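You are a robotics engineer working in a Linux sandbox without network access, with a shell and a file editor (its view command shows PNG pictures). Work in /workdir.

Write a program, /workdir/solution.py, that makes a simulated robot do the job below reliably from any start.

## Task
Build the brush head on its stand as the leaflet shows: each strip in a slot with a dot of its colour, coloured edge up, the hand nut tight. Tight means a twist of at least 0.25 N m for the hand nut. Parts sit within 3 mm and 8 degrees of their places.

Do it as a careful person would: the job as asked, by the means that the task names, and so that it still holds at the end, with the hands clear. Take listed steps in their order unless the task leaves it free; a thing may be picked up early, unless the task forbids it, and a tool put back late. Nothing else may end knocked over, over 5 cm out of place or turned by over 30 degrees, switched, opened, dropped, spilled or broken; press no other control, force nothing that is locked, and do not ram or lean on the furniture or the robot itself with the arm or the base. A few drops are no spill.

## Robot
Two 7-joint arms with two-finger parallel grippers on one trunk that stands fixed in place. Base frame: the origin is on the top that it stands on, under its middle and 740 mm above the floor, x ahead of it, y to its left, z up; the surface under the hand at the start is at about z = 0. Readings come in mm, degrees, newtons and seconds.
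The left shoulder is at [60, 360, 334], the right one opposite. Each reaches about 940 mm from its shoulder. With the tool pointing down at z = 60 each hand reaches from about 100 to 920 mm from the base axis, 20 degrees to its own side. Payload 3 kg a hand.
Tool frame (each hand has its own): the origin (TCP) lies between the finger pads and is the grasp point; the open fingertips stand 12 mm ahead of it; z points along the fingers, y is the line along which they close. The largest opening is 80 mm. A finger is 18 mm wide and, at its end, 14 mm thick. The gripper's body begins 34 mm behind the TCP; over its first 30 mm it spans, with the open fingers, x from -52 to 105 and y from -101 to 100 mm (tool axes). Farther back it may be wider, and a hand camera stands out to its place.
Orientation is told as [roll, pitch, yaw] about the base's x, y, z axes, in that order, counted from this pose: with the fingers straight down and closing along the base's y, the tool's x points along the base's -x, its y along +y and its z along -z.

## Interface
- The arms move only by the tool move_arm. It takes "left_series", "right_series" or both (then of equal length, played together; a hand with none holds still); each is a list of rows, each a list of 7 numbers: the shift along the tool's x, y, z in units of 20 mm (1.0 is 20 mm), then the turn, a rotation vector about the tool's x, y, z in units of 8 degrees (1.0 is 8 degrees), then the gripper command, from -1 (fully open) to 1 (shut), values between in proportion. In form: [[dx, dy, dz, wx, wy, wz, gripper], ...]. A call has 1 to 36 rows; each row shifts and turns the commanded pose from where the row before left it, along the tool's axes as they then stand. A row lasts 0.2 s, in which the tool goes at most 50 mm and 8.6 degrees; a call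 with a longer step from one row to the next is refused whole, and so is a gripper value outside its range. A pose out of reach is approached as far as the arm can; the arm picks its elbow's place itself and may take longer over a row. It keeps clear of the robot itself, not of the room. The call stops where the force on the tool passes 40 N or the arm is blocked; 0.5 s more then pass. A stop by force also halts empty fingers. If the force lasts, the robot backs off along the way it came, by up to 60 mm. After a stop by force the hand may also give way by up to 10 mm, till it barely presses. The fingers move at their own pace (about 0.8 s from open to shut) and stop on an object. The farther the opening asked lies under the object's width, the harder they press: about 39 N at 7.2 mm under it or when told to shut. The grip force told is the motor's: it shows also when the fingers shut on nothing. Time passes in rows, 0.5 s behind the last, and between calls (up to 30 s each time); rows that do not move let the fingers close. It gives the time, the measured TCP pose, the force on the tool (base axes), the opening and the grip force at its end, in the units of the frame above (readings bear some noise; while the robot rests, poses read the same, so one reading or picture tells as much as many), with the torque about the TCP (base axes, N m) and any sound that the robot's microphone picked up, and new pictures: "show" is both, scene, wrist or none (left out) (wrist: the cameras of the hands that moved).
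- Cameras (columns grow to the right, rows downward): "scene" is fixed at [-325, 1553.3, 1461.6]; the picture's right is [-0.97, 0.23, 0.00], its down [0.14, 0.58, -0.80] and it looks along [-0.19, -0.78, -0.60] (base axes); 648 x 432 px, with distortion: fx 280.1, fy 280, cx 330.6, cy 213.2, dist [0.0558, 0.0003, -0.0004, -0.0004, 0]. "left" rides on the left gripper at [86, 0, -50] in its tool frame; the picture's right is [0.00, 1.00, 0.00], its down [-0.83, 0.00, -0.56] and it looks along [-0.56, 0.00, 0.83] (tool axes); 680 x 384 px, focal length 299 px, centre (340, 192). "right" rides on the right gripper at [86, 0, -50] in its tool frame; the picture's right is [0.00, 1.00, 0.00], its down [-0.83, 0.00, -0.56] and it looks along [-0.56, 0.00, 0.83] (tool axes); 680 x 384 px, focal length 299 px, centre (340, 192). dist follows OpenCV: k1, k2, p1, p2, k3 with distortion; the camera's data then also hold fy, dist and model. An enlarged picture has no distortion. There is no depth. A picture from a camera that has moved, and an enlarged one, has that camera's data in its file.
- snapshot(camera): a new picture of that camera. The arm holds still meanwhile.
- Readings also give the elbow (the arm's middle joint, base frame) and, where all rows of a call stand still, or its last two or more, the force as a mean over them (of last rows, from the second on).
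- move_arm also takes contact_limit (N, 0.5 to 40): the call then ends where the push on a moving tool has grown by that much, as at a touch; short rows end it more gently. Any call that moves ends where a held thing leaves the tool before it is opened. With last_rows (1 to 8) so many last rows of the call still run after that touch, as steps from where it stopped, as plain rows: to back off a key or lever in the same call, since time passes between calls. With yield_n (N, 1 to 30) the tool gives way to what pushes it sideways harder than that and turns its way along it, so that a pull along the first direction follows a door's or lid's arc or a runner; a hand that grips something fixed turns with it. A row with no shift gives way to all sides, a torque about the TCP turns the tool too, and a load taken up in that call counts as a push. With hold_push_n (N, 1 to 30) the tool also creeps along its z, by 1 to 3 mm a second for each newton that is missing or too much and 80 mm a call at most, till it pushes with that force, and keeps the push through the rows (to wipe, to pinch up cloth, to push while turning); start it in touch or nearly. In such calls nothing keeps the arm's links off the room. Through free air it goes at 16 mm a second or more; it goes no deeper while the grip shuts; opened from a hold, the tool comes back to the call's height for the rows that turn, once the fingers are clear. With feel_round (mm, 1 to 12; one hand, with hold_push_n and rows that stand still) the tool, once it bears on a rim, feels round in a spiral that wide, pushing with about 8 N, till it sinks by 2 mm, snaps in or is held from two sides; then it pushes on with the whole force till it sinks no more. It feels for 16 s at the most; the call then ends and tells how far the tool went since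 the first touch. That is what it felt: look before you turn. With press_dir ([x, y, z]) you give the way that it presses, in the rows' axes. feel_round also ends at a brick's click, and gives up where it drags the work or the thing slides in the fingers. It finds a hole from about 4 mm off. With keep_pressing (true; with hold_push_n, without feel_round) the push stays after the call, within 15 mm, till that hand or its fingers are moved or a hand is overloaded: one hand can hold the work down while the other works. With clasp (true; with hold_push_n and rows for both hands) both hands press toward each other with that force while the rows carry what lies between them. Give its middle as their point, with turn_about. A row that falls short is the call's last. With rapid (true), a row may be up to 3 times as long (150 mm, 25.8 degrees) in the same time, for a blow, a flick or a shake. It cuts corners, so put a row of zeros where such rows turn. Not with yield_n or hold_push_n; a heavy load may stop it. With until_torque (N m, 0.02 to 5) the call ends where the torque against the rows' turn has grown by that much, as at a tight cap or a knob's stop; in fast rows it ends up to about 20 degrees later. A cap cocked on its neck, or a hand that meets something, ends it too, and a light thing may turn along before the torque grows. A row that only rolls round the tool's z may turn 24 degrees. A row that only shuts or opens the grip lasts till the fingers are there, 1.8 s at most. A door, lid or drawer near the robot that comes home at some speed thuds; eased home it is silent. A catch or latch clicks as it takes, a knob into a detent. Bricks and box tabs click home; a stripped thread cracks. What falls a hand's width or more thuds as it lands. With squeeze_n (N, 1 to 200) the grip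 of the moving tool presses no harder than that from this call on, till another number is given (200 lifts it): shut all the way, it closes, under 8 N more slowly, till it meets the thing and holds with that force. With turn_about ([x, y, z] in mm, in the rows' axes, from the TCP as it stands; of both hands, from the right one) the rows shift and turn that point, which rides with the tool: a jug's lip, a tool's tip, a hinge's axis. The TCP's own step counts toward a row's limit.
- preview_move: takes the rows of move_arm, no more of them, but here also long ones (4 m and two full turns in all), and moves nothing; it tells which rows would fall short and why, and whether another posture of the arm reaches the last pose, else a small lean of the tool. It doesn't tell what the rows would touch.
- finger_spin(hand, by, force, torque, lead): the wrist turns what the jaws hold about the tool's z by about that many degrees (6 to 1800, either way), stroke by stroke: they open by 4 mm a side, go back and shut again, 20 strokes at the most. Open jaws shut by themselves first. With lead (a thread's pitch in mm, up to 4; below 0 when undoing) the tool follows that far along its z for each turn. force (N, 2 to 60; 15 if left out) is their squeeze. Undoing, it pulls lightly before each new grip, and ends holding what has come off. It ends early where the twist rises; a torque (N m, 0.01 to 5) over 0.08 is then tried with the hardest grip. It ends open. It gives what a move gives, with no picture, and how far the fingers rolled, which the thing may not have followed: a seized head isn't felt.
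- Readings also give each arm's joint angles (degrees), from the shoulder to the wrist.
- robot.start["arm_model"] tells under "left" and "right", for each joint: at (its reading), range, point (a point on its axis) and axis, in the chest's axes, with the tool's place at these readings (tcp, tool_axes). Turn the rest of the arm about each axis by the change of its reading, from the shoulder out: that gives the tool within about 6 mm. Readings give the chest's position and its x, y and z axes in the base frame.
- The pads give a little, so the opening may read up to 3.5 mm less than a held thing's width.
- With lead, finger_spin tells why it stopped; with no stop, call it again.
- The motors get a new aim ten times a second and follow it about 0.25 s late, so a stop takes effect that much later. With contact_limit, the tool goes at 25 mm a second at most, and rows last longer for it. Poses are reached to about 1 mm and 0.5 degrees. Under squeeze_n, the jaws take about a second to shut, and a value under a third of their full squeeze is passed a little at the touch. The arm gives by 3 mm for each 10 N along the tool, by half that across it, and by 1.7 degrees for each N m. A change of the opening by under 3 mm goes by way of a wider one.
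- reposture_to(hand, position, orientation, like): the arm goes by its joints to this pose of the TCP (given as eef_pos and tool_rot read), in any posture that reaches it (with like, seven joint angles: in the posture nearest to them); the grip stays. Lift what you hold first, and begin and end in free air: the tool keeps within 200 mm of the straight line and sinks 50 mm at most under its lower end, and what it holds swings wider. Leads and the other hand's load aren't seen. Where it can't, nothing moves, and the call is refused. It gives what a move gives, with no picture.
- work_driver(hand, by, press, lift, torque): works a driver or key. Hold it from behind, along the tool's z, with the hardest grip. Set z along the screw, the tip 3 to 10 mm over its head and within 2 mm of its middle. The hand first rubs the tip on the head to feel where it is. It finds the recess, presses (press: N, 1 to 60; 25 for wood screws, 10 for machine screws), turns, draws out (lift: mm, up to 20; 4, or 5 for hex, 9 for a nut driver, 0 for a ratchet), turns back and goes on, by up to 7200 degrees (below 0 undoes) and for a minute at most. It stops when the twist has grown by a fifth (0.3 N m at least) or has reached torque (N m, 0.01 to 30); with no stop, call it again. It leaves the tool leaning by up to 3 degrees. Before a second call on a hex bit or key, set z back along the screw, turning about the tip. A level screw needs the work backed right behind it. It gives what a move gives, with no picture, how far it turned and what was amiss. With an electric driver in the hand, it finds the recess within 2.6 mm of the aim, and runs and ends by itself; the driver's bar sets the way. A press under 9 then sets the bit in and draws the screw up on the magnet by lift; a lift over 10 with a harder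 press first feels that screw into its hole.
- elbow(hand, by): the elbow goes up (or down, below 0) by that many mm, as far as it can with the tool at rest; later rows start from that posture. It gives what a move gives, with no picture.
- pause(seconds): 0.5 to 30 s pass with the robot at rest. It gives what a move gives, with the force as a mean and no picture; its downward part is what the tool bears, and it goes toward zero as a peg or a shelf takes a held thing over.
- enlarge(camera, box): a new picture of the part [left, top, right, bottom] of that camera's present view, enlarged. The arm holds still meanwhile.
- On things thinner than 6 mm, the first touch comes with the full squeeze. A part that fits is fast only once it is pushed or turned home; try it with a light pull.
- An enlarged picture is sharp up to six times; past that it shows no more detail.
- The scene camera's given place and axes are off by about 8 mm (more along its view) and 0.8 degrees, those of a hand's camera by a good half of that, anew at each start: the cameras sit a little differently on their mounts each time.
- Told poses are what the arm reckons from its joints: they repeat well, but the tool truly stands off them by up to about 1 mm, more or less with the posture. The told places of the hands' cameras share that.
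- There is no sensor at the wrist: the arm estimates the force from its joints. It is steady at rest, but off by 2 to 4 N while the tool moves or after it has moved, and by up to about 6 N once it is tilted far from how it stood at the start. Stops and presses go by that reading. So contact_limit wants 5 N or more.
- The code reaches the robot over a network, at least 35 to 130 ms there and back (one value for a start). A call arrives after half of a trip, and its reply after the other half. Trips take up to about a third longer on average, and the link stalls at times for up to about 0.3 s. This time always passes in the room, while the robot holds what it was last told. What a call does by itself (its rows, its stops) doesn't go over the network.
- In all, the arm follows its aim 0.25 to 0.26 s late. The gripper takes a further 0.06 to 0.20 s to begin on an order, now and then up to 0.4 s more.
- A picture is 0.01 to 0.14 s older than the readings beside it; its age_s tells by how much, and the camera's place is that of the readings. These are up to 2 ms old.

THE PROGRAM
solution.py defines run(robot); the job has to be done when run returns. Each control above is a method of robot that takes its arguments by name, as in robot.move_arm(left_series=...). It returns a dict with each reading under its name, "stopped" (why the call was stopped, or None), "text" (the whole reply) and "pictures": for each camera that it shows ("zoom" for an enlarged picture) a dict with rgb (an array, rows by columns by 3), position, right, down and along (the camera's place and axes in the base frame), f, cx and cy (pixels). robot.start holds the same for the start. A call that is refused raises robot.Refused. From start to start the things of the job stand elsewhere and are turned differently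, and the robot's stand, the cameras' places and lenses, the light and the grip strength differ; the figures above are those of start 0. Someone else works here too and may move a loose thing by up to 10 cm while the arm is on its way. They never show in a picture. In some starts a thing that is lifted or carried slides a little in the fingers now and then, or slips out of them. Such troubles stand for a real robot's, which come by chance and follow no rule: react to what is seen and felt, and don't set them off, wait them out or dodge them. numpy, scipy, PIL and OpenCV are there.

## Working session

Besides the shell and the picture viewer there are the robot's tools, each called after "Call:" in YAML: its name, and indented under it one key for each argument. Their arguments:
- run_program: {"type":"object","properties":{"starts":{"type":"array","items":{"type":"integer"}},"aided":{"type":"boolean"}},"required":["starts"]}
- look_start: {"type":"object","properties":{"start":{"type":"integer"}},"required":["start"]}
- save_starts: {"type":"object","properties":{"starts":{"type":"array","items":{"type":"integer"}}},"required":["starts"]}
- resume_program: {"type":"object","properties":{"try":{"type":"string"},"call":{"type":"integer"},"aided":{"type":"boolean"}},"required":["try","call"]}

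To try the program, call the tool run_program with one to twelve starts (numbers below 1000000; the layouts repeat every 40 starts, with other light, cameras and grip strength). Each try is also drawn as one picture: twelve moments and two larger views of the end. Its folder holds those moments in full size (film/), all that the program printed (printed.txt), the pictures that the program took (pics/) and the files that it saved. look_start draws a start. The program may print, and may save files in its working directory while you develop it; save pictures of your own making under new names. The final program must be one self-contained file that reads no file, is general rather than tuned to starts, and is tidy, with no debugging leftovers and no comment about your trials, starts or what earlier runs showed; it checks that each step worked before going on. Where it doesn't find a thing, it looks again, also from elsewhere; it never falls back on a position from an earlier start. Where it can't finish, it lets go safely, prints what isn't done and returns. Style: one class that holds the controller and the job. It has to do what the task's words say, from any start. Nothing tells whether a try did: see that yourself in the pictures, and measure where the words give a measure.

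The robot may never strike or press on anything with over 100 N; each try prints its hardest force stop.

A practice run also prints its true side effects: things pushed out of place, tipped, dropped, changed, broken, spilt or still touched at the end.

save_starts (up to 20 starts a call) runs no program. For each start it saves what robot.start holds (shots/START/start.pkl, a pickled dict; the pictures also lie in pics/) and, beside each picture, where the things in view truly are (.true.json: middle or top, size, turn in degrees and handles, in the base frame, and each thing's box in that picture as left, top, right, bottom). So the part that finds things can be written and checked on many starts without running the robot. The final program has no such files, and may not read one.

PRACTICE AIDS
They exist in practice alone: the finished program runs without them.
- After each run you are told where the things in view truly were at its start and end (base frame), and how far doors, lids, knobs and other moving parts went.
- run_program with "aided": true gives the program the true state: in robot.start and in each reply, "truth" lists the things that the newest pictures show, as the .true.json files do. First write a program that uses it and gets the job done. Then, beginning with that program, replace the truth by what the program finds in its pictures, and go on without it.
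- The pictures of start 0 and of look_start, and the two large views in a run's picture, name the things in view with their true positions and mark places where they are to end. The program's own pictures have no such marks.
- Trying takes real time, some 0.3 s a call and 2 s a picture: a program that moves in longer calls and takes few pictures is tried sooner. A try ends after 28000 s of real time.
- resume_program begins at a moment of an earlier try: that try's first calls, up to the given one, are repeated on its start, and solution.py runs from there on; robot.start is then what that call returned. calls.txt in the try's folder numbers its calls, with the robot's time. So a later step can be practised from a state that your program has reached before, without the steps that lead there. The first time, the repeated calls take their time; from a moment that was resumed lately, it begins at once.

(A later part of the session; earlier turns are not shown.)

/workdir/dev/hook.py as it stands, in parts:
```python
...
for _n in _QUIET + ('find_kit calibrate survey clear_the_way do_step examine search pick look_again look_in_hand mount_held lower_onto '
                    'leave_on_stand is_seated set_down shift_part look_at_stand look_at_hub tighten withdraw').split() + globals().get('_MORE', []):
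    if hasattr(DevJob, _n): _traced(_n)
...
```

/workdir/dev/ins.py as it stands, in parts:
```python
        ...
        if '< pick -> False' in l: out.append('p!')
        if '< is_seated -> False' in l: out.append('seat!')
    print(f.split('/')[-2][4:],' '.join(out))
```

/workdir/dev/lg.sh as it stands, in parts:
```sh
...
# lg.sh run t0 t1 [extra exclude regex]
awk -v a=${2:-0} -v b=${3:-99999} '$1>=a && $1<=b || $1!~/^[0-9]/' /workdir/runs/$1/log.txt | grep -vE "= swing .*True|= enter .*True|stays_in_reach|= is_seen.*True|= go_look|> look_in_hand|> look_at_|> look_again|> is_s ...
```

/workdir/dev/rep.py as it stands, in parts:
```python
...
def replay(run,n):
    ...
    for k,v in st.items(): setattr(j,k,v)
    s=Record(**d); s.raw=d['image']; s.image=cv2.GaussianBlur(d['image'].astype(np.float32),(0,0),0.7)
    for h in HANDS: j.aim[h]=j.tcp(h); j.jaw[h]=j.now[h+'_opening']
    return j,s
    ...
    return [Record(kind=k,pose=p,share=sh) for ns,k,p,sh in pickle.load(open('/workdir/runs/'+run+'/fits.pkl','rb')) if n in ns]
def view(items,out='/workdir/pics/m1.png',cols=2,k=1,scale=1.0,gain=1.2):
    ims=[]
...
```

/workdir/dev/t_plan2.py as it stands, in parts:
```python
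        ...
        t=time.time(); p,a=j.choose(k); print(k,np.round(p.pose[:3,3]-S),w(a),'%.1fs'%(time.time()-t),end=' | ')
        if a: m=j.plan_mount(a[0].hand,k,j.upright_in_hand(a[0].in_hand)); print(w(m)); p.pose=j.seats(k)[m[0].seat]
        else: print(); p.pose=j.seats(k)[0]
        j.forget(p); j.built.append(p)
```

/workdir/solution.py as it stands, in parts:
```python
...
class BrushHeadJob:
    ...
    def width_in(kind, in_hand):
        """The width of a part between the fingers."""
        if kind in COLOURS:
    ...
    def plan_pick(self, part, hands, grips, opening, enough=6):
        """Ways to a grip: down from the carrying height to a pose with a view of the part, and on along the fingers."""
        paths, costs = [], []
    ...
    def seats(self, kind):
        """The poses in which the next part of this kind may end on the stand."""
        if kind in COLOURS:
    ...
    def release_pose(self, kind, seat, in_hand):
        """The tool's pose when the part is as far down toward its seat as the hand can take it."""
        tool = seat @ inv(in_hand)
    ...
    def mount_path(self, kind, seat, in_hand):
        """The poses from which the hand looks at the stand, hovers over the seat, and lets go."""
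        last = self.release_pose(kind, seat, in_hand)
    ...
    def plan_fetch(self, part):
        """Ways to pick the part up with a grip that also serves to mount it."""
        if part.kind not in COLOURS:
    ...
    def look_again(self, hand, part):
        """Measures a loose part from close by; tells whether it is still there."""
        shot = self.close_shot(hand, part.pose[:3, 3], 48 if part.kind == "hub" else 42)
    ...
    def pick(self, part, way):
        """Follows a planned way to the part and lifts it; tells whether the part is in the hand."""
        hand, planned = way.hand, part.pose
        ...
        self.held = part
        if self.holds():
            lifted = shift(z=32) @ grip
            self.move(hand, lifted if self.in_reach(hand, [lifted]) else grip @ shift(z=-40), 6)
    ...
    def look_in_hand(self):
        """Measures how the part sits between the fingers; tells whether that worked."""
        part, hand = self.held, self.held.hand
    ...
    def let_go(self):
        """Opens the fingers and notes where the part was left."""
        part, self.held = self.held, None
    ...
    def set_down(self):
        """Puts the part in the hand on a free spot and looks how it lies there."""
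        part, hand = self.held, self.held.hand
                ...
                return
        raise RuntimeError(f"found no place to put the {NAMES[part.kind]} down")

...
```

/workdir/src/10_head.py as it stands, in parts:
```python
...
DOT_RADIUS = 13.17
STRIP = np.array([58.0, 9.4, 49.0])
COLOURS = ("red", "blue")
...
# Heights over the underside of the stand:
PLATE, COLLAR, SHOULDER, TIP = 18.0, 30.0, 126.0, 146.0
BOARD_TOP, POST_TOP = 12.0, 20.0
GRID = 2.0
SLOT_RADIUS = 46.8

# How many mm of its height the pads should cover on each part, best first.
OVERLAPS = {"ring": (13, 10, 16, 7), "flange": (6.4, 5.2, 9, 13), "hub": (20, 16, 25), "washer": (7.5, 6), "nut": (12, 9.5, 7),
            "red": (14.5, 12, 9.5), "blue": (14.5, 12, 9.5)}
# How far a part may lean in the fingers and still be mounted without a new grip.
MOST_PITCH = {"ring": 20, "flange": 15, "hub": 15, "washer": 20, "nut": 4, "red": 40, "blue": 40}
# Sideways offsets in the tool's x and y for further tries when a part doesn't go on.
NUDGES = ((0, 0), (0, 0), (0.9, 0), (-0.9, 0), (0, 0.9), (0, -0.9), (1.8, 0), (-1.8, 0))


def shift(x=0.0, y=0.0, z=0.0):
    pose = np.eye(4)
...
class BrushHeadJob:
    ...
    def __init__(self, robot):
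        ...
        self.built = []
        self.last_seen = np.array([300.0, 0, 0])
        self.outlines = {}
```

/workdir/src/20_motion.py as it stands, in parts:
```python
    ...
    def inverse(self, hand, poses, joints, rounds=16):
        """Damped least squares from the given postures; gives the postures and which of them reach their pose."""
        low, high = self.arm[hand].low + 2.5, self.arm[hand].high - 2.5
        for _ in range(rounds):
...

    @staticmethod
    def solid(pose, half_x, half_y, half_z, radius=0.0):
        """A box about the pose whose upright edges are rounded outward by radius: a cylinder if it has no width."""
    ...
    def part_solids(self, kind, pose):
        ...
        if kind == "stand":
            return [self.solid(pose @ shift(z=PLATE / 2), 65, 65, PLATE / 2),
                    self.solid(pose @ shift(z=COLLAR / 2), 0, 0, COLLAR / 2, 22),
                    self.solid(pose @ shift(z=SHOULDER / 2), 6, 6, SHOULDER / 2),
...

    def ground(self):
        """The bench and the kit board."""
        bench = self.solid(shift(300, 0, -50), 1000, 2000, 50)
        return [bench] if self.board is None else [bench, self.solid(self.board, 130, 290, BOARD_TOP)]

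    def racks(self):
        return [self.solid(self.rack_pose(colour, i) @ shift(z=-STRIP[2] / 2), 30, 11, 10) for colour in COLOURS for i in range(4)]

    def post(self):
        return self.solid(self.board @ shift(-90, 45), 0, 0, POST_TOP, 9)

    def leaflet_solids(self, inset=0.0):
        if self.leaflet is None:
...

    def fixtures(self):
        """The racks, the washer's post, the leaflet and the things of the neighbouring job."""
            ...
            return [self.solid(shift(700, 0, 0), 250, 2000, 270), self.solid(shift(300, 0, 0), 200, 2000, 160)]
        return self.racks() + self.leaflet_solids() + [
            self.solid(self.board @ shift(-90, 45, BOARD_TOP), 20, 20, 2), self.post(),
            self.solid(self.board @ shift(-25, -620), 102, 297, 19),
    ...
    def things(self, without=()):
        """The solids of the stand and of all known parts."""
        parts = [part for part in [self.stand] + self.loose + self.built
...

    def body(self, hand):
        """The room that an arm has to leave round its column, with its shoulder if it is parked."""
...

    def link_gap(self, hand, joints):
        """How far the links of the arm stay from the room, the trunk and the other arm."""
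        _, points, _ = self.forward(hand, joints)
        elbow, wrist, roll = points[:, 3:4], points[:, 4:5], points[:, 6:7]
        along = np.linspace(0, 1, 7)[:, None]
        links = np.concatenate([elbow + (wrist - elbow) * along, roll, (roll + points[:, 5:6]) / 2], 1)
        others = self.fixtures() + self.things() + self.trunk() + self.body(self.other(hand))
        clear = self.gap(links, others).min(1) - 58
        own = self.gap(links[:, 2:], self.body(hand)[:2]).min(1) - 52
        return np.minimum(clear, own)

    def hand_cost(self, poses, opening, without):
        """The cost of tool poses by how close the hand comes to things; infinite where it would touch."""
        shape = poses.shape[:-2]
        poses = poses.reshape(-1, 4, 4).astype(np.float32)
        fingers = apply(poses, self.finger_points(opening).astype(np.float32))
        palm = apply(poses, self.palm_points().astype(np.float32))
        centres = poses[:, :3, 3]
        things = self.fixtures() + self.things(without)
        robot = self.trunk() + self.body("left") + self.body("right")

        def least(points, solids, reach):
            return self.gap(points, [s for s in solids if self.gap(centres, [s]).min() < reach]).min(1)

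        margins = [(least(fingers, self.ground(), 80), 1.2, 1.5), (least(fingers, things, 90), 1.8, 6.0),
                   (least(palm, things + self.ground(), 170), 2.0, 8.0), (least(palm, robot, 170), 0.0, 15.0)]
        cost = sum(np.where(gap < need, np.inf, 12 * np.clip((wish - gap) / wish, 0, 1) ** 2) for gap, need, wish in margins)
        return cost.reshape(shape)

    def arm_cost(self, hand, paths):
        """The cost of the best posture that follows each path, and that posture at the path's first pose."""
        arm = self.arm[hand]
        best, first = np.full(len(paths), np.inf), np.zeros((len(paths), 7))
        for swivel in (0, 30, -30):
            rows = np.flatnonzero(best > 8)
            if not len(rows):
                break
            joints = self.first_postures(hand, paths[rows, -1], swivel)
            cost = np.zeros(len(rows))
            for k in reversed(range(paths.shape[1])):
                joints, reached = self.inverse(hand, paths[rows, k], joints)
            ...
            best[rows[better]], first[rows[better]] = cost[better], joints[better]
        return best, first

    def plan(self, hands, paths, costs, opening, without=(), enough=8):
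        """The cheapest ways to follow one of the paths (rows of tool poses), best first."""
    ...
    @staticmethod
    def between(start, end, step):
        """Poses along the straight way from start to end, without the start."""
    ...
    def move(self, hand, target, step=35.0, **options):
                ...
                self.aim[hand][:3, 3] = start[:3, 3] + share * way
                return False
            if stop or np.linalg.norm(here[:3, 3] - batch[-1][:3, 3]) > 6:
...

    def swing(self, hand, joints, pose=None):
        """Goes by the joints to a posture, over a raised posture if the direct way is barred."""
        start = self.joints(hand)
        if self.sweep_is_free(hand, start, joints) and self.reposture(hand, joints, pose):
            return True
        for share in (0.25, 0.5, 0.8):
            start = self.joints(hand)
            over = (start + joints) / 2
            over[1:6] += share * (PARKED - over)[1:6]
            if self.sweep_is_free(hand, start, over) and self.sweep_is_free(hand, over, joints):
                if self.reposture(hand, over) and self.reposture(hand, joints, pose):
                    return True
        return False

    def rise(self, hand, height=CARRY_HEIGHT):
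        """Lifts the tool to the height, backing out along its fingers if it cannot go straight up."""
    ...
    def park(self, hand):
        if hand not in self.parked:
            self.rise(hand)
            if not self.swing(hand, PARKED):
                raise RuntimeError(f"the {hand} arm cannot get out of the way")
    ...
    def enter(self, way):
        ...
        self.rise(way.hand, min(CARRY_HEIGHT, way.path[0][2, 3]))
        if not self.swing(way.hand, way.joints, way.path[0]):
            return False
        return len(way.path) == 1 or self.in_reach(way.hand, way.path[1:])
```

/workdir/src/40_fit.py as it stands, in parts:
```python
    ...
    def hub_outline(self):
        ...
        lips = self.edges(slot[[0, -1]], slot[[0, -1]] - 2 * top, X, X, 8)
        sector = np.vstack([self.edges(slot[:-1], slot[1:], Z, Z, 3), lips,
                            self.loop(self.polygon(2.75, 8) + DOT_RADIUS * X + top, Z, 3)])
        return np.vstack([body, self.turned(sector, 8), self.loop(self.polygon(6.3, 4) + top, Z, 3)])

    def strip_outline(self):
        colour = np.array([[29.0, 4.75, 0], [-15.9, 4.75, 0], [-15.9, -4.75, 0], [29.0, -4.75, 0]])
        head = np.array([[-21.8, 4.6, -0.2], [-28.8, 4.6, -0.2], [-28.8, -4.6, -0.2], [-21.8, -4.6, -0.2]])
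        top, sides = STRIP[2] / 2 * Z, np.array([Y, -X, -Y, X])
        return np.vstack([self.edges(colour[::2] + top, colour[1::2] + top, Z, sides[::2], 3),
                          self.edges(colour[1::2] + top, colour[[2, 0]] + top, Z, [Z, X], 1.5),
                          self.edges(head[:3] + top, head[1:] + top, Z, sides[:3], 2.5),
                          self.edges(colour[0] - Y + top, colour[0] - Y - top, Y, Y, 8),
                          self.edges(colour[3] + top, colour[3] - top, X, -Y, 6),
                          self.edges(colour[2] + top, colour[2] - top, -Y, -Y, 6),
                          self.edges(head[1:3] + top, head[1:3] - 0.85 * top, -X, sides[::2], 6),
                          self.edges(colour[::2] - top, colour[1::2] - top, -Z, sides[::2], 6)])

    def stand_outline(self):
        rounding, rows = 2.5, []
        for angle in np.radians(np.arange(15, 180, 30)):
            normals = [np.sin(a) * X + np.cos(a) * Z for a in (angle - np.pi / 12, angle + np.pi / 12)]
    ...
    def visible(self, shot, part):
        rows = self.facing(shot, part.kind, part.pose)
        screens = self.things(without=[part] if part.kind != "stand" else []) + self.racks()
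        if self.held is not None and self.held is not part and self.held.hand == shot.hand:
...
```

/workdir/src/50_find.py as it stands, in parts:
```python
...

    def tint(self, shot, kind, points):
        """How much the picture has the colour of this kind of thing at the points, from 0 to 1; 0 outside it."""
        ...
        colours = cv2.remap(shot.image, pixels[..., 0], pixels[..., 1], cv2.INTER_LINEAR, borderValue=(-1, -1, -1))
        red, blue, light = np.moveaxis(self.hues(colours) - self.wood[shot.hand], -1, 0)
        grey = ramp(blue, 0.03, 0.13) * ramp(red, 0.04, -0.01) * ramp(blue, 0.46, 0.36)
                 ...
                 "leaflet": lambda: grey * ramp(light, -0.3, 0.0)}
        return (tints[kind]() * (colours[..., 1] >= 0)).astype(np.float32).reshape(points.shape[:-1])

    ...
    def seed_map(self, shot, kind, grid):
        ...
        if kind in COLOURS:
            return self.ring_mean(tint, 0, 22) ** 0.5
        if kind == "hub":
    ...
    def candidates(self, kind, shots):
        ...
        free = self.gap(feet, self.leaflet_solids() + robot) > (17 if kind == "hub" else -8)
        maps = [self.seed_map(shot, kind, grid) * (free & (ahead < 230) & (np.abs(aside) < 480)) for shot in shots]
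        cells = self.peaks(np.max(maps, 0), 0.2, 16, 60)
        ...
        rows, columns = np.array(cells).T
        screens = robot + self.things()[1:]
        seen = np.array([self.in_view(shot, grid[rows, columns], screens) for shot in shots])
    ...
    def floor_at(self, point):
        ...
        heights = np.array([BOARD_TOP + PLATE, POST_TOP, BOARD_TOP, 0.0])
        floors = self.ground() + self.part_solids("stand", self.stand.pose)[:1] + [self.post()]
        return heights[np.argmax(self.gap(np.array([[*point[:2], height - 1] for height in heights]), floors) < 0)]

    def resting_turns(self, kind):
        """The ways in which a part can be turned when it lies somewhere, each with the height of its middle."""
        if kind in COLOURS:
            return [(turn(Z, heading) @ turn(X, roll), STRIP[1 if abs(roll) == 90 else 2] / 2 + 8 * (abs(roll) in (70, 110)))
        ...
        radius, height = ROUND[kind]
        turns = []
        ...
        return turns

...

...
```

```bash
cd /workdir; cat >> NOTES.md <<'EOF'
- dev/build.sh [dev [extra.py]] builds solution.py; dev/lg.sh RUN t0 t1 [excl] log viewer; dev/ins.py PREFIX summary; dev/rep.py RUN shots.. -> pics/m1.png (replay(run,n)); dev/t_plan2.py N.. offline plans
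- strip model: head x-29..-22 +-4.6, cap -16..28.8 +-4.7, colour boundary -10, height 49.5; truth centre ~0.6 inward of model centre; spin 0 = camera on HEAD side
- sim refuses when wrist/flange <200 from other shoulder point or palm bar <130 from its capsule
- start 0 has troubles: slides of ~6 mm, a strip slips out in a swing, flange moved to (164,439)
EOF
python3 - <<'EOF'
import re
def sub(f,a,b,cnt=1):
    s=open(f).read(); assert a in s,(f,a); open(f,'w').write(s.replace(a,b) if cnt==0 else s.replace(a,b,cnt))
def between(f,a,b,new):
    s=open(f).read(); i=s.index(a); k=s.index(b,i); open(f,'w').write(s[:i]+new+s[k:])
H='src/10_head.py'
sub(H,'STRIP = np.array([58.0, 9.4, 49.0])','STRIP = np.array([58.0, 9.4, 49.5])')
sub(H,'SLOT_RADIUS = 46.8','SLOT_RADIUS = 46.8\nMOST_LEAN = 53')
between(H,'# How many mm of its height','def shift(','''# How many mm of its height the pads should cover on each part, best first.
OVERLAPS = {"ring": (14, 11, 8), "flange": (6.4, 5.2, 9, 13), "hub": (24, 18, 12), "washer": (7.5, 6, 2.6), "nut": (12, 9.5, 7),
            "red": (19, 14.5, 10.5, 7.8), "blue": (19, 14.5, 10.5, 7.8)}
# How far a part may lean in the fingers and still be mounted without a new grip.
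MOST_PITCH = {"ring": 24, "flange": 16, "hub": 16, "washer": 24, "nut": 4, "red": 40, "blue": 40}
# Offsets along the seat's x and y for further tries when a part doesn't go on.
NUDGES = ((0, 0), (0.8, 0), (-0.8, 0), (0, 0.9), (0, -0.9), (1.6, 0), (-1.6, 0), (0.8, 0.9), (0.8, -0.9))


''')
sub(H,'        self.last_seen =','        self.setbacks = []\n        self.last_seen =')
M='src/20_motion.py'
sub(M,"low, high = self.arm[hand].low + 2.5, self.arm[hand].high - 2.5","low, high = self.arm[hand].low + 2.5, self.arm[hand].high - [2.5, 2.5, 2.5, 0.8, 2.5, 2.5, 2.5]")
sub(M,'''            return [self.solid(pose @ shift(z=PLATE / 2), 65, 65, PLATE / 2),
                    self.solid(pose @ shift(z=COLLAR / 2), 0, 0, COLLAR / 2, 22),''','''            return [self.solid(pose @ shift(z=COLLAR / 2), 0, 0, COLLAR / 2, 22),''')
between(M,'    def ground(self):','    def racks(self):','''    def ground(self):
        """The bench, the kit board and the stand's plate."""
        bench = self.solid(shift(300, 0, -50), 1000, 2000, 50)
        return [bench] if self.board is None else [bench, self.solid(self.board, 130, 290, BOARD_TOP), self.plate()]

    def plate(self):
        return self.solid(self.stand.pose @ shift(z=PLATE / 2), 65, 65, PLATE / 2)

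''')
between(M,'    def leaflet_solids(','    def fixtures(','''    def leaflet_solid(self):
        """The leaning leaflet; as long as it isn't found, a wall where it could stand."""
        if self.leaflet is None:
            return self.solid(self.board @ shift(155) @ turn(Y, 27) @ shift(150, 0, 148), 150, 300, 152)
        return self.solid(self.leaflet @ turn(Y, 27) @ shift(150, 0, 148), 150, 222, 152)

''')
sub(M,'''return self.racks() + self.leaflet_solids() + [
            self.solid(self.board @ shift(-90, 45, BOARD_TOP), 20, 20, 2), self.post(),''','''return self.racks() + [
            self.leaflet_solid(), self.solid(self.board @ shift(-90, 45, BOARD_TOP), 20, 20, 2), self.post(),''')
sub(M,'"""The solids of the stand and of all known parts."""','"""The solids of the spindle and of all known parts."""')
between(M,'    def body(self, hand):','    @staticmethod\n    def box_points','''    def column(self, hand):
        """The room that has to be left round the foot and the column of an arm."""
        foot = shift(*self.arm[hand].shoulder[:2])
        return [self.solid(foot @ shift(-25), 25, 0, 150, 98), self.solid(foot, 0, 0, 400, 66)]

    def trunk(self):
        return [self.solid(shift(-60), 0, 0, 1100, 50), self.solid(shift(-60), 0, 0, 40, 85)]

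    def body(self):
        return self.trunk() + self.column("left") + self.column("right")

''')
between(M,'    def link_gap(','    def arm_cost(','''    def link_gap(self, hand, joints):
        """How far the links of the arm stay from the room, the trunk, its own column and the other arm."""
        tool, points, _ = self.forward(hand, joints)
        elbow, wrist, roll = points[:, 3:4], points[:, 4:5], points[:, 6:7]
        along = np.linspace(0, 1, 7)[:, None]
        links = np.concatenate([elbow + (wrist - elbow) * along, roll, (roll + points[:, 5:6]) / 2], 1)
        others = self.fixtures() + self.things() + self.trunk() + self.column(self.other(hand))
        shoulder = self.arm[self.other(hand)].shoulder
        palm = np.abs(apply(tool, np.outer(np.linspace(-70, 70, 5), Y) - 70 * Z) - shoulder)
        return np.min([self.gap(links, others).min(1) - 58, self.gap(links[:, 2:], self.column(hand)).min(1) - 52,
                       np.linalg.norm(links - shoulder, axis=2).min(1) - 198,
                       np.linalg.norm(np.maximum(palm - 62 * Y, 0), axis=2).min(1) - 130], 0)

    def hand_cost(self, poses, opening, target=None):
        """The cost of tool poses by how close the hand comes to things; infinite where it would touch."""
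        shape = poses.shape[:-2]
        poses = poses.reshape(-1, 4, 4).astype(np.float32)
        fingers = apply(poses, self.finger_points(opening).astype(np.float32))
        palm = apply(poses, self.palm_points().astype(np.float32))
        centres = poses[:, :3, 3]

        def least(points, solids, reach):
            return self.gap(points, [s for s in solids if self.gap(centres, [s]).min() < reach]).min(1)

        margins = [(least(fingers, self.ground(), 80), 1.2, 1.5),
                   (least(fingers, self.fixtures() + self.things([target]), 90), 1.5, 6.0),
                   (least(palm, self.fixtures() + self.things() + self.ground(), 170), 2.0, 8.0),
                   (least(palm, self.body(), 170), 0.0, 15.0)]
        cost = sum(np.where(gap < need, np.inf, 12 * np.clip((wish - gap) / wish, 0, 1) ** 2) for gap, need, wish in margins)
        return cost.reshape(shape)

    def setback_cost(self, hand, paths):
        """The cost of paths that pass poses where this hand has failed before."""
        cost = np.zeros(len(paths))
        for pose in (pose for who, pose in self.setbacks if who == hand):
            offsets = inv(pose) @ paths
            alike = (np.linalg.norm(offsets[..., :3, 3], axis=-1) < 20) & (np.trace(offsets, axis1=-2, axis2=-1) > 3.88)
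            cost += 25 * alike.any(1)
        return cost

''')
sub(M,'for swivel in (0, 30, -30):\n            rows = np.flatnonzero(best > 8)','for swivel in (0, 30, -30, 60, -60):\n            rows = np.flatnonzero(best > 8 + 0.3 * max(abs(swivel) - 30, 0))')
sub(M,'        return best, first\n','        return best + self.setback_cost(hand, paths), first\n')
sub(M,'without=(), enough=8','target=None, enough=4')
s=open(M).read(); i=s.index('    def plan(self'); k=s.index('    def between(')
s=s[:i]+s[i:k].replace('without','target')+s[k:]; open(M,'w').write(s)
between(M,'    def swing(','    def rise(','''    def swing(self, hand, joints, pose=None):
        """Goes by the joints to a posture, over a raised posture if the direct way is barred."""
        start = self.joints(hand)
        if self.sweep_is_free(hand, start, joints) and self.reposture(hand, joints, pose):
            return True
        for share in (0.25, 0.5, 0.8):
            start = self.joints(hand)
            over = (start + joints) / 2
            over[1:6] += share * (PARKED - over)[1:6]
            if self.sweep_is_free(hand, start, over) and self.sweep_is_free(hand, over, joints):
                return self.reposture(hand, over) and self.reposture(hand, joints, pose)
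        return False

''')
between(M,'        if not self.swing(way.hand, way.joints, way.path[0]):','        return len(way.path) == 1','''        if self.swing(way.hand, way.joints, way.path[0]) and (len(way.path) == 1 or self.in_reach(way.hand, way.path[1:])):
            return True
        if not self.now["stopped"] or "left the tool" not in self.now["stopped"]:
            self.setbacks.append((way.hand, way.path[0]))
''')
sub(M,"        return len(way.path) == 1 or self.in_reach(way.hand, way.path[1:])","        return False")
sub(M,"            self.rise(hand)\n            if not self.swing(hand, PARKED):","            self.rise(hand)\n            if not (self.swing(hand, PARKED) or self.swing(hand, PARKED)):")
F='src/40_fit.py'
between(F,'    def strip_outline(','    def stand_outline(','''    def strip_outline(self):
        top, rows = STRIP[2] / 2, []
        for side in (Y, -Y):
            cap, flap, head = 4.7 * side + top * Z, 4.5 * side - top * Z, 4.6 * side - 29 * X
            rows += [self.edges(cap - 16 * X, cap + 28.8 * X, Z, side, 3),
                     self.edges(flap - 16 * X, flap + 28.8 * X, -Z, side, 4),
                     self.edges(flap - 10 * X, flap - 10 * X + (2 * top - 1) * Z, side, side, 4),
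                     self.edges(flap + 28.8 * X, flap + 28.8 * X + 2 * top * Z, X, side, 4),
                     self.edges(head + (top - 0.25) * Z, head + (top - 0.25) * Z + 7 * X, Z, side, 2.5),
                     self.edges(head + (top - 0.25) * Z, head + (1.5 - top) * Z, -X, side, 4)]
        for x, z, first, second in ((-16, top, Z, Z), (28.8, top, Z, X), (-29, top - 0.25, Z, -X),
                                    (-29, 0.45 - top, -Z, -X), (-10, -top, -Z, -Z), (28.8, -top, -Z, X)):
            rows.append(self.edges(np.array([x, 4.6, z]), np.array([x, -4.6, z]), first, second, 1.5))
        return np.vstack(rows)

''')
sub(F,'''        sector = np.vstack([self.edges(slot[:-1], slot[1:], Z, Z, 3), lips,''','''        sector = np.vstack([self.edges(slot[:-1], slot[1:], Z, Z, 3), lips,
                            self.edges(slot[:-1] - 2 * top, slot[1:] - 2 * top, -Z, -Z, 3),''')
sub(F,'''screens = self.things(without=[part] if part.kind != "stand" else []) + self.racks()''','''screens = self.things(without=[part] if part.kind != "stand" else []) + self.racks() + [self.plate()]''')
sub(F,'''return [self.solid(self.rack''','''return [self.solid(self.rack''') if False else None
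D='src/50_find.py'
between(D,'    def tint(self','        red, blue, light =','''    def colours(self, shot, points):
        """The picture's colours at the points; negative outside it."""
        pixels = self.project(shot, points.reshape(-1, 3)).astype(np.float32).reshape(len(points), -1, 2)
        colours = cv2.remap(shot.image, pixels[..., 0], pixels[..., 1], cv2.INTER_LINEAR, borderValue=(-1, -1, -1))
        return colours.reshape(points.shape)

    def tint(self, shot, kind, points):
        """How much the picture has the colour of this kind of thing at the points, from 0 to 1; 0 outside it."""
        colours = self.colours(shot, points)
''')
sub(D,".astype(np.float32).reshape(points.shape[:-1])",".astype(np.float32)")
sub(D,"return self.ring_mean(tint, 0, 22) ** 0.5","return np.abs(self.ring_mean(tint, 0, 22)) ** 0.5")
sub(D,'''        robot = self.trunk() + self.body("left") + self.body("right")
        free = self.gap(feet, self.leaflet_solids() + robot) > (17 if kind == "hub" else -8)''','''        free = self.gap(feet, self.body() + [self.leaflet_solid()]) > (17 if kind == "hub" else -12)''')
sub(D,"        maps = [self.seed_map(shot, kind, grid) * (free & (ahead < 230) & (np.abs(aside) < 480)) for shot in shots]",
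      "        maps = [self.seed_map(shot, kind, grid) * (free & (ahead < 330) & (np.abs(aside) < 520)) for shot in shots]")
sub(D,"screens = robot + self.things()[1:]","screens = self.body() + self.things()")
sub(D,'''        floors = self.ground() + self.part_solids("stand", self.stand.pose)[:1] + [self.post()]''','''        floors = self.ground() + [self.post()]''')
between(D,'    def resting_turns(','    def sees(','''    def resting_turns(self, kind):
        """The ways in which a part can be turned when it lies or leans somewhere."""
        if kind in COLOURS:
            leans = [(pitch, roll) for pitch in (0, 20, -20, 42, -42) for roll in (0, 14, -14, 32, -32, 52, -52, 72, -72, 90)]
            return [turn(Z, heading) @ turn(Y, pitch) @ turn(X, roll)
                    for pitch, roll in leans + [(90, 0), (-90, 0)] for heading in range(0, 360, 10 if pitch else 8)]
        return [turn(Z, heading) @ turn(Y, tilt) @ turn(Z, spin) for tilt in range(0, 181 if kind == "nut" else 91, 15)
                for heading in np.linspace(0, 360, max(1, round(24 * np.sin(np.radians(tilt)))), endpoint=False)
                for spin in {"hub": range(0, 45, 9), "nut": range(0, 45, 15)}.get(kind, [0])]

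    @staticmethod
    def drop_of(kind, pose):
        """How far the lowest point of a part lies under its middle."""
        if kind in COLOURS:
            return np.abs(pose[2, :3]) @ STRIP / 2
        return ROUND[kind][0] * np.hypot(*pose[2, :2]) + ROUND[kind][1] / 2 * abs(pose[2, 2])

    def is_known(self, kind, pose):
        return any(part.kind == kind and part is not self.held and np.linalg.norm(part.pose[:3, 3] - pose[:3, 3]) < 7
                   for part in self.loose + self.built)

    def best_fit(self, shot, kind, poses, slack, sigma):
        """Fits the few distinct poses that lie best on the picture's edges, and gives the best of these fits."""
        ranked = [(score, pose) for score, pose in self.rank_poses(shot, kind, poses, slack) if not self.is_known(kind, pose)]
        if kind in COLOURS:
            ranked = sorted(ranked[:300], key=lambda entry: -entry[0] * (0.4 + self.likeness(shot, kind, entry[1])))
        fits, tried = [estimate(poses[0], sigma, kind)], []
        for _, pose in ranked[:40]:
            axes = slice(0, 3) if kind in COLOURS else slice(2, 3)
            if len(tried) < 6 and all((pose[:3, axes] * other[:3, axes]).sum(0).min() < 0.97 for other in tried):
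                tried.append(pose)
                fits.append(estimate(pose, sigma, kind))
                self.fit([shot], fits[-1:], (3, 2, 1.2, 0.7))
        return max(fits, key=lambda part: part.seen ** 0.5 * (part.share - 0.5))

    def recognise(self, shot, kind, point, slack=10):
        """The part of this kind that lies toward the point, or None if the picture shows none."""
        pixel, floor, poses = self.project(shot, point), self.floor_at(point), []
        for pose in self.resting_turns(kind):
            mark = 6 * pose[:3, 0] if kind in COLOURS else pose[:3, 2] * 25 * (kind == "hub" and pose[2, 2] > 0.4)
            rest = floor if np.abs(pose[2, :3]).max() > 0.99 or kind in COLOURS else max(0.0, floor - BOARD_TOP)
            poses.append(shift(*self.cast(shot, pixel, rest + self.drop_of(kind, pose) + mark[2])[0] - mark) @ pose)
        part = self.best_fit(shot, kind, poses, slack + 8 * (kind in COLOURS), (6, 6, 6, 12, 12, 12))
        self.turn_right_way(shot, part)
        self.lay_flat(shot, part)
        return part if self.is_seen(shot, part) else None

    def turn_right_way(self, shot, part):
        """Settles what the outline leaves open: a strip's coloured edge, and the face and the turn of the hub's dots."""
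        facing = unit((inv(part.pose) @ self.camera(shot))[:3, 3])[2]
        top_seen = facing > 0
        if part.kind in COLOURS:
            spots = apply(part.pose, np.array([[x, y, np.sign(facing) * STRIP[2] / 2] for x in (-25.5, -13) for y in (-1.5, 1.5)]))
            if abs(facing) > 0.2 and self.in_view(shot, spots, self.things([part])).all():
                hues = self.hues(self.colours(shot, spots))
                top_seen = np.linalg.norm(hues[:2, :2].mean(0) - hues[2:, :2].mean(0)) > 0.25
        elif part.kind == "hub":
            if abs(facing) > 0.35:
                top_seen = abs(self.dot_contrast(shot, part.pose)) > 0.35
        elif part.kind != "nut":
            top_seen = (facing > 0) == (part.pose[2, 2] >= 0)
        if top_seen != (facing > 0):
            part.pose = part.prior = part.pose @ turn(X, 180)
        if part.kind == "hub" and top_seen and self.dot_contrast(shot, part.pose) < 0:
            part.pose = part.prior = part.pose @ turn(Z, 45)

    def dot_contrast(self, shot, pose):
        """How much redder the dots on the hub's x and y axes are than those between them, on its visible face."""
        face = ROUND["hub"][1] / 2 * np.sign((inv(pose) @ self.camera(shot))[2, 3])
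        dots = np.array([(pose @ turn(Z, angle) @ shift(DOT_RADIUS, 0, face))[:3, 3] for angle in range(0, 360, 45)])
        hues = self.hues(self.colours(shot, dots))
        return (hues[::2] - hues[1::2]).mean(0) @ [1, -1, 0]

    def lay_flat(self, shot, part):
        """Sets a part that seems nearly level flat on its floor, if the picture bears that out."""
        tilt, floor = tilt_of(part.pose), self.floor_at(part.pose[:3, 3])
        height = floor + self.drop_of(part.kind, np.eye(4))
        if tilt > (4 if part.kind in COLOURS else 30) or abs(height - part.pose[2, 3]) > 11:
            return
        middle = self.cast(shot, self.project(shot, part.pose[:3, 3]), height)[0]
        flat = estimate(shift(*middle) @ turn(Z, yaw_of(part.pose)), (4, 4, 0.4, 0.1, 0.1, 8), part.kind)
        if part.kind in COLOURS:
            flat.sigma[3] = 3
        self.fit([shot], [flat], (2, 1.2, 0.7))
        if flat.share > part.share - (0.08 if tilt < 11 or floor == POST_TOP else 0.02):
            part.pose, part.share, part.seen = flat.pose, flat.share, flat.seen

    def is_seen(self, shot, part):
        """Whether enough of a fitted part's outline was found, with the right colour in it."""
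        sideways = part.kind == "hub" and part.pose[2, 2] < 0.5
        return (part.seen >= 40 and part.share > (0.62 if part.kind in COLOURS or sideways else 0.7)
                and (sideways or self.likeness(shot, part.kind, part.pose) > (0.3 if part.share < 0.85 else 0.1)))

    def likeness(self, shot, kind, pose):
        """How well the visible faces of a part in this pose have the colour of its kind."""
        sight = unit((inv(pose) @ self.camera(shot))[:3, 3])
        if kind in COLOURS:
            face = np.sign(sight) * STRIP / 2
            points = [[x, face[1], z] for x in (-5, 10, 25) for z in (-18, 0, 18)] * int(abs(sight[1]) > 0.3)
            points += [[x, 0, face[2]] for x in range(-6, 27, 6)] * int(abs(sight[2]) > 0.3 or not points)
            return self.tint(shot, kind, apply(pose, np.array(points, float))).mean()
        if kind == "hub":
            return abs(self.dot_contrast(shot, pose))
        radius, height = ROUND[kind]
        face = self.polygon((radius + BORE[kind]) / 2, 16) + np.sign(sight[2]) * height / 2 * Z
        side = np.outer([-0.3, 0, 0.3], height * Z) + radius * unit(sight * [1, 1, 0])
        return self.tint(shot, kind, apply(pose, face if abs(sight[2]) > 0.3 else side)).mean()

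''')
sub(D,"self.in_view(shot, around, self.things()[1:4]).all()",'self.in_view(shot, around, self.things(self.loose)).all()')
between(D,"        if not part or any(","    def loose_parts(",'''        if not part or self.is_known(kind, part.pose):
            return None
        self.loose = [other for other in self.loose if np.linalg.norm(other.pose[:3, 3] - part.pose[:3, 3]) > 7] + [part]
        return part

''')
sub(D,"self.gap(point[None], self.things()[1:])[0] > 0","self.gap(point[None], self.things())[0] > 0")
EOF
cat > src/60_grasp.py <<'EOF'
    # ------------------------------------------------------------------ planning grips

    @staticmethod
    def pinch_line(kind, in_hand):
        """The line of a part, in its own axes, that the pads turn onto their closing line."""
        closing = in_hand[1, :3]
        if kind in COLOURS or abs(closing[2]) > 0.7:
            return np.sign(closing) * np.eye(3)[np.abs(closing).argmax()]
        return unit(closing * [1, 1, 0])

    def width_in(self, kind, in_hand):
        """The width of a part between the fingers."""
        line = self.pinch_line(kind, in_hand)
        if kind in COLOURS:
            return np.abs(line) @ STRIP
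        return ROUND[kind][1] if line[2] else 37.0 if kind == "nut" else 2 * ROUND[kind][0]

    def settled(self, kind, in_hand):
        """The pose that a part takes once the pads have squared and centred it."""
        pose = in_hand @ turn(np.cross(self.pinch_line(kind, in_hand), in_hand[1, :3]), np.degrees(1))
        pose[1, 3] = 0.0
        return pose

    def stances(self, part):
        """The ways to pinch a part: frames with y on the closing line and z upward, with half the height that the pads meet."""
        kind, pose = part.kind, part.pose
        if kind in COLOURS:
            turns = [turn(angles, 1) for angles in Rotation.create_group("O").as_rotvec(degrees=True)]
            found = [(pose @ shift(2 * abs(one[1, 1])) @ one, np.abs(one[:3, 2]) @ STRIP / 2) for one in turns]
        else:
            radius, height = ROUND[kind]
            uphill = pose @ turn(Z, np.degrees(np.arctan2(pose[2, 1], pose[2, 0])) * (tilt_of(pose) > 1))
            spins = [pose @ turn(Z, spin) for spin in range(0, 360, 45)] if kind == "nut" else [
                uphill @ turn(Z, spin) for spin in range(0, 360, 15)]
            found = [(frame @ turn(Y, 90 * k), height / 2 * (k % 2 == 0)) for frame in spins for k in range(4)]
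            found += [(uphill @ turn(Y, 90) @ turn(Z, spin), radius) for spin in (90, -90)]
        return [(frame, half) for frame, half in found if frame[2, 2] > 0.6]

    def grips(self, part, stances, pitches, rolls=(0,)):
        """Tool poses that pinch a part near its top in the stances, each with a cost."""
        grips = []
        for pitch in pitches:
            reach = 12 * np.cos(np.radians(pitch)) + 9 * abs(np.sin(np.radians(pitch)))
            for roll in rolls:
                hold = turn(Y, pitch) @ turn(X, roll) @ DOWN
                for frame, half in stances:
                    lean = 180 - tilt_of(frame @ hold)
                    grips += [(frame @ shift(z=half - overlap + reach) @ hold, 2.5 * rank + 0.2 * abs(pitch) + 0.12 * lean + 1.2 * abs(roll))
                              for rank, overlap in enumerate(OVERLAPS[part.kind]) if lean < MOST_LEAN + 8]
        return grips

    def plan_pick(self, part, hands, grips, enough=2):
        """Ways to a grip: down from the carrying height to a pose with a view of the part, and on along the fingers."""
        paths, costs = [], []
        for tool, cost in grips:
            view = tool @ shift(z=-75)
            lift = max(CARRY_HEIGHT - view[2, 3], 1.0)
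            starts = [shift(z=lift) @ view] + [view @ shift(z=lift / tool[2, 2])] * int(tool[2, 2] > -0.98)
            paths += [[start, view, tool] for start in starts]
            costs += [cost] * len(starts)
        if not paths:
            return []
        opening = min(self.width_in(part.kind, inv(grips[0][0]) @ part.pose) + 13, 80)
        ways = self.plan(hands, paths, costs, opening, part, enough)
        for way in ways:
            way.opening, way.in_hand = opening, inv(way.path[-1]) @ part.pose
        return ways

    def seats(self, kind):
        """The poses in which the next part of this kind may end on the stand."""
        if kind in COLOURS:
            hub = next(part for part in self.built if part.kind == "hub")
            slots = [hub.pose @ turn(Z, 90 * k + 45 * COLOURS.index(kind)) @ shift(SLOT_RADIUS, 0, -0.25) for k in range(4)]
            return [slot for slot in slots if all(np.linalg.norm(slot[:3, 3] - part.pose[:3, 3]) > 15 for part in self.built)]
        below = COLLAR + sum(ROUND[part.kind][1] for part in self.built if part.kind in ROUND)
        return [self.stand.pose @ shift(z=below + ROUND[kind][1] / 2) @ turn(Z, yaw)
                for yaw in range(0, 360, 90 if kind == "hub" else 30)]

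    def release_pose(self, kind, seat, in_hand):
        """The tool's pose when the part is as far down toward its seat as the hand can take it."""
        tool = seat @ inv(in_hand)
        if kind in COLOURS:
            return tool
        if kind == "nut":
            return shift(z=4) @ tool
        fingertips = apply(tool, self.finger_points(0))[:, 2].min()
        return shift(z=max(self.stand.pose[2, 3] + TIP - 30.5 - tool[2, 3], seat[2, 3] - ROUND[kind][1] / 2 + 2.5 - fingertips, 1)) @ tool

    def mount_path(self, kind, seat, in_hand):
        """The poses from which the hand looks at the stand, hovers over the seat, and lets go."""
        last = self.release_pose(kind, seat, in_hand)
        tip = self.stand.pose[2, 3] + TIP
        lowest = self.part_points(kind, last @ in_hand)[:, 2].min()
        over = shift(z=max(tip + (28 if kind in COLOURS else 45) - lowest, tip + 72 - last[2, 3])) @ last
        eye = (over @ self.mount["left"])[:3, 3]
        target = self.stand.pose[:3, 3] + (SHOULDER - 22 if kind in COLOURS else TIP) * Z
        sight = over[:3, :3] @ np.array([-np.sin(np.radians(22)), 0, np.cos(np.radians(22))])
        return [shift(*(target - eye - sight * (target - eye)[2] / sight[2])) @ over, over, last]

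    def plan_mount(self, hand, kind, in_hand):
        """Ways to the stand with the part in the hand; the index of a way is that of its seat."""
        if 180 - tilt_of(in_hand) > MOST_PITCH[kind]:
            return []
        paths = [self.mount_path(kind, seat, in_hand) for seat in self.seats(kind)]
        return self.plan([hand], paths, np.zeros(len(paths)), self.width_in(kind, in_hand) + 6, enough=2)

    def plan_fetch(self, part):
        """Ways to pick the part up with a grip that also serves to mount it."""
        strip, ways = part.kind in COLOURS, []
        stances = [(frame, half) for frame, half in self.stances(part) if frame[:3, 2] @ part.pose[:3, 2] > 0.9]
        groups = [(stances, 0.0)]
        if strip:
            groups = [([stance for stance in stances if side * stance[0][:3, 0] @ part.pose[:3, 0] > 0.9], 3.0 - 3 * side) for side in (1, -1)]
        for pitch in (0, 12, -12, 20, -20, 32, -32):
            for stances, penalty in groups:
                if abs(pitch) > MOST_PITCH[part.kind] - 3 or (ways and min(way.cost for way in ways) < 0.3 * abs(pitch) + penalty + 14):
                    continue
                for hand in HANDS:
                    picks = self.plan_pick(part, [hand], self.grips(part, stances, [pitch], (0, 5, -5, 10, -10) if strip else (0,)))
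                    mounts = picks and self.plan_mount(hand, part.kind, self.settled(part.kind, picks[0].in_hand))
                    for way in picks if mounts else ():
                        way.cost += penalty + mounts[0].cost
                        ways.append(way)
        return sorted(ways, key=lambda way: way.cost)

    def slants(self, kind, in_hand):
        """The tool's slants for putting a part down so that it stays or falls upright, else on another face, with their costs."""
        line = self.pinch_line(kind, in_hand)
        if line[2] and kind not in COLOURS:
            return [(slant, 45 + 0.1 * abs(slant)) for slant in (0, 20, -20)]
        up = in_hand[:3, 1 if line[2] else 2]
        pitch = np.degrees(np.arctan2(up[0], -up[2]))
        period = 180 if kind in ("ring", "flange", "washer") or line[2] else 360
        spare = (0,) if kind in COLOURS else (0, 10, -10, 20, -20) if kind == "hub" else (0, 15, -15, 30, -30, 42, -42)
        options = [(wrap(pitch + lean, period), 0.35 * abs(lean) + 45 * abs(line[2])) for lean in spare]
        if period == 360:
            options += [(wrap(pitch + lean), 20 + 0.25 * abs(lean)) for lean in (90, -90, 180)]
        return [(slant, cost + 0.1 * abs(slant)) for slant, cost in options if abs(slant) <= MOST_LEAN]

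    def free_spots(self, part):
        """Level places on the board or before it where there is room to grip the part, with their costs."""
        places = [(x, y, height) for x, height in ((-88, BOARD_TOP), (-175, 0)) for y in range(-240, 241, 30)]
        spots = apply(self.board, np.array(places + [(x, y, BOARD_TOP) for x in (-40, 0, 40) for y in (-244, 244)], float))
        room = self.gap(spots + 4 * Z, self.fixtures() + self.things([part]) + [self.plate()] + self.body())
        room -= 38 if part.kind in COLOURS else ROUND[part.kind][0]
        away = np.array([np.linalg.norm(spots[:, :2] - self.arm[hand].shoulder[:2], axis=1) for hand in HANDS])
        handy = [(away[i] > 310) & (away[i] < 700) & (away[1 - i] > 235) for i, hand in enumerate(HANDS) if hand in self.builders]
        good = np.any(handy, 0) & (room > 8) & (np.linalg.norm(spots[:, :2] - self.stand.pose[:2, 3], axis=1) > 135)
        return [(spot, 0.3 * max(40 - gap, 0)) for spot, gap in zip(spots[good], room[good])]

    def plan_set_down(self, hand, part, in_hand):
        """Ways to put a part on a free spot."""
        opening = min(self.width_in(part.kind, in_hand) + 11, 80)
        paths, costs, spots = [], [], self.free_spots(part)
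        for slant, price in self.slants(part.kind, in_hand):
            tool = turn(Y, slant) @ DOWN
            height = max(0.3 + self.drop_of(part.kind, tool @ in_hand) - (tool @ in_hand)[2, 3],
                         1.6 - apply(tool, self.finger_points(opening))[:, 2].min())
            for yaw in range(0, 360, 30):
                last = shift(z=height) @ turn(Z, yaw) @ shift(*-(tool @ in_hand)[:2, 3]) @ tool
                near, lift = shift(z=55) @ last, CARRY_HEIGHT - 55 - height
                for start in [shift(z=lift) @ near] + [near @ shift(z=lift / last[2, 2])] * int(abs(slant) > 12):
                    paths += [shift(*spot) @ np.array([start, near, last]) for spot, _ in spots]
                    costs += [cost + price for _, cost in spots]
        return self.plan([hand], paths, costs, opening, part, 2) if paths else []

    def plan_shift(self, part):
        """Ways to pick the part up with any grip from which it can be set down better."""
        groups, ways = {}, []
        rolls = (0, 8, -8) if part.kind in COLOURS + ("ring",) else (0,)
        for tool, cost in self.grips(part, self.stances(part), (0, 15, -15, 30, -30, 45, -45, 56, -56), rolls):
            in_hand = self.settled(part.kind, inv(tool) @ part.pose)
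            price = min((price for _, price in self.slants(part.kind, in_hand)), default=None)
            if price is not None:
                groups.setdefault(self.width_in(part.kind, in_hand), []).append((tool, cost + price))
        for grips in groups.values():
            for hand in HANDS:
                ways += [way for way in self.plan_pick(part, [hand], grips)
                         if self.plan_set_down(hand, part, self.settled(part.kind, way.in_hand))]
        return sorted(ways, key=lambda way: way.cost)

    # ------------------------------------------------------------------ handling parts

    def forget(self, part):
        self.loose = [other for other in self.loose if other is not part]
        self.last_seen = part.pose[:3, 3]

    def look_again(self, hand, part):
        """Measures a loose part from close by; tells whether it is still there."""
        shot = self.close_shot(hand, part.pose[:3, 3], 50 if part.kind in COLOURS + ("hub",) else 42)
        fresh = estimate(part.pose, (3, 3, 2, 5, 5, 6), part.kind)
        self.forget(part)
        self.fit([shot], [fresh], (3.5, 2, 1.2, 0.7))
        if fresh.share > 0.8:
            self.turn_right_way(shot, fresh)
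            self.lay_flat(shot, fresh)
        if fresh.share <= 0.8 or not self.is_seen(shot, fresh):
            fresh = self.recognise(shot, part.kind, part.pose[:3, 3] + (20 * Z if part.kind == "hub" else 0), 16)
        if fresh is not None:
            part.pose = fresh.pose
            self.loose.append(part)
        return fresh is not None

    def holds(self):
        """Whether a part is still between the fingers; if it has gone, it is taken to be somewhere below."""
        part = self.held
        if part is None:
            return False
        if abs(self.now[part.hand + "_opening"] - self.width_in(part.kind, part.in_hand) + 1) < 5.5:
            return True
        part.pose, self.held = self.tcp(part.hand) @ part.in_hand, None
        self.forget(part)
        self.set_jaws(part.hand, min(self.width_in(part.kind, part.in_hand) + 11, 80))
        return False

    def corrected_grip(self, part, way, planned):
        """The planned grip moved to where the part now shows, or None if the grip needs a new plan."""
        moved = part.pose[:3, 3] - planned[:3, 3]
        axis, was = part.pose[:3, 2], planned[:3, 2]
        if part.kind in ("ring", "flange", "washer"):
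            axis = axis * np.sign(axis @ was)
        grip = shift(*moved) @ way.path[-1]
        if part.kind in COLOURS + ("nut",):
            grip = part.pose @ inv(way.in_hand)
        swivel = Rotation.from_matrix((inv(way.path[-1]) @ grip)[:3, :3]).magnitude()
        if np.linalg.norm(moved) > 8 or axis @ was < 0.992 or swivel > 0.15:
            return None
        options = [shift(z=lift) @ grip for lift in (0, 0.5, 1, 1.5, 2)]
        return next((option for option in options if np.isfinite(self.hand_cost(option, way.opening, part))), None)

    def pick(self, part, way):
        """Follows a planned way to the part and lifts it; tells whether the part is in the hand."""
        hand, planned = way.hand, part.pose
        self.set_jaws(hand, way.opening)
        if not (self.enter(way) and self.move(hand, way.path[1])):
            return False
        self.settle(hand)
        grip = self.corrected_grip(part, way, planned) if self.look_again(hand, part) else None
        if grip is None:
            return False
        near = grip @ shift(z=-(24 + OVERLAPS[part.kind][0]))
        if self.move(hand, near, 20) and self.move(hand, grip, 4, contact_limit=10):
            self.set_jaws(hand, 0)
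            part.hand, part.in_hand = hand, self.settled(part.kind, inv(self.tcp(hand)) @ part.pose)
            self.held = part
            if self.holds():
                lifted = shift(z=36) @ grip
                self.move(hand, lifted if self.in_reach(hand, [lifted]) else grip @ shift(z=-45), 6)
                if self.holds():
                    self.rise(hand)
                return self.holds()
        self.setbacks.append((hand, way.path[-1]))
        self.move(hand, way.path[1], 15)
        return False

    def look_in_hand(self):
        """Measures how the part sits between the fingers; tells whether that worked."""
        part, hand = self.held, self.held.hand
        tool = self.tcp(hand)
        shot = self.close_shot(hand, (tool @ part.in_hand)[:3, 3], {"hub": 44, "red": 42, "blue": 42, "flange": 30}.get(part.kind, 26))
        fresh = estimate(tool @ part.in_hand, (2, 2, 2, 4, 4, 4), part.kind)
        self.fit([shot], [fresh], (2.5, 1.5, 0.8, 0.5))
        if fresh.share < 0.85:
            poses = [tool @ shift(z=depth) @ turn(Y, pitch) @ part.in_hand @ turn(Z, spin)
                     for depth in (-4, 0, 4, 8) for pitch in range(-40, 41, 8)
                     for spin in {"hub": (-9, 0, 9), "nut": (-15, 0, 15)}.get(part.kind, [0])]
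            other = self.best_fit(shot, part.kind, poses, 8, (3, 3, 3, 6, 6, 6))
            fresh = other if other.seen ** 0.5 * (other.share - 0.52) > fresh.seen ** 0.5 * (fresh.share - 0.5) else fresh
        if fresh.share < 0.5 or fresh.seen < 22:
            return False
        if part.kind in COLOURS + ("hub",) and fresh.share > 0.75:
            self.turn_right_way(shot, fresh)
        part.in_hand = inv(tool) @ fresh.pose
        return True

    def let_go(self):
        """Opens the fingers and notes where the part was left."""
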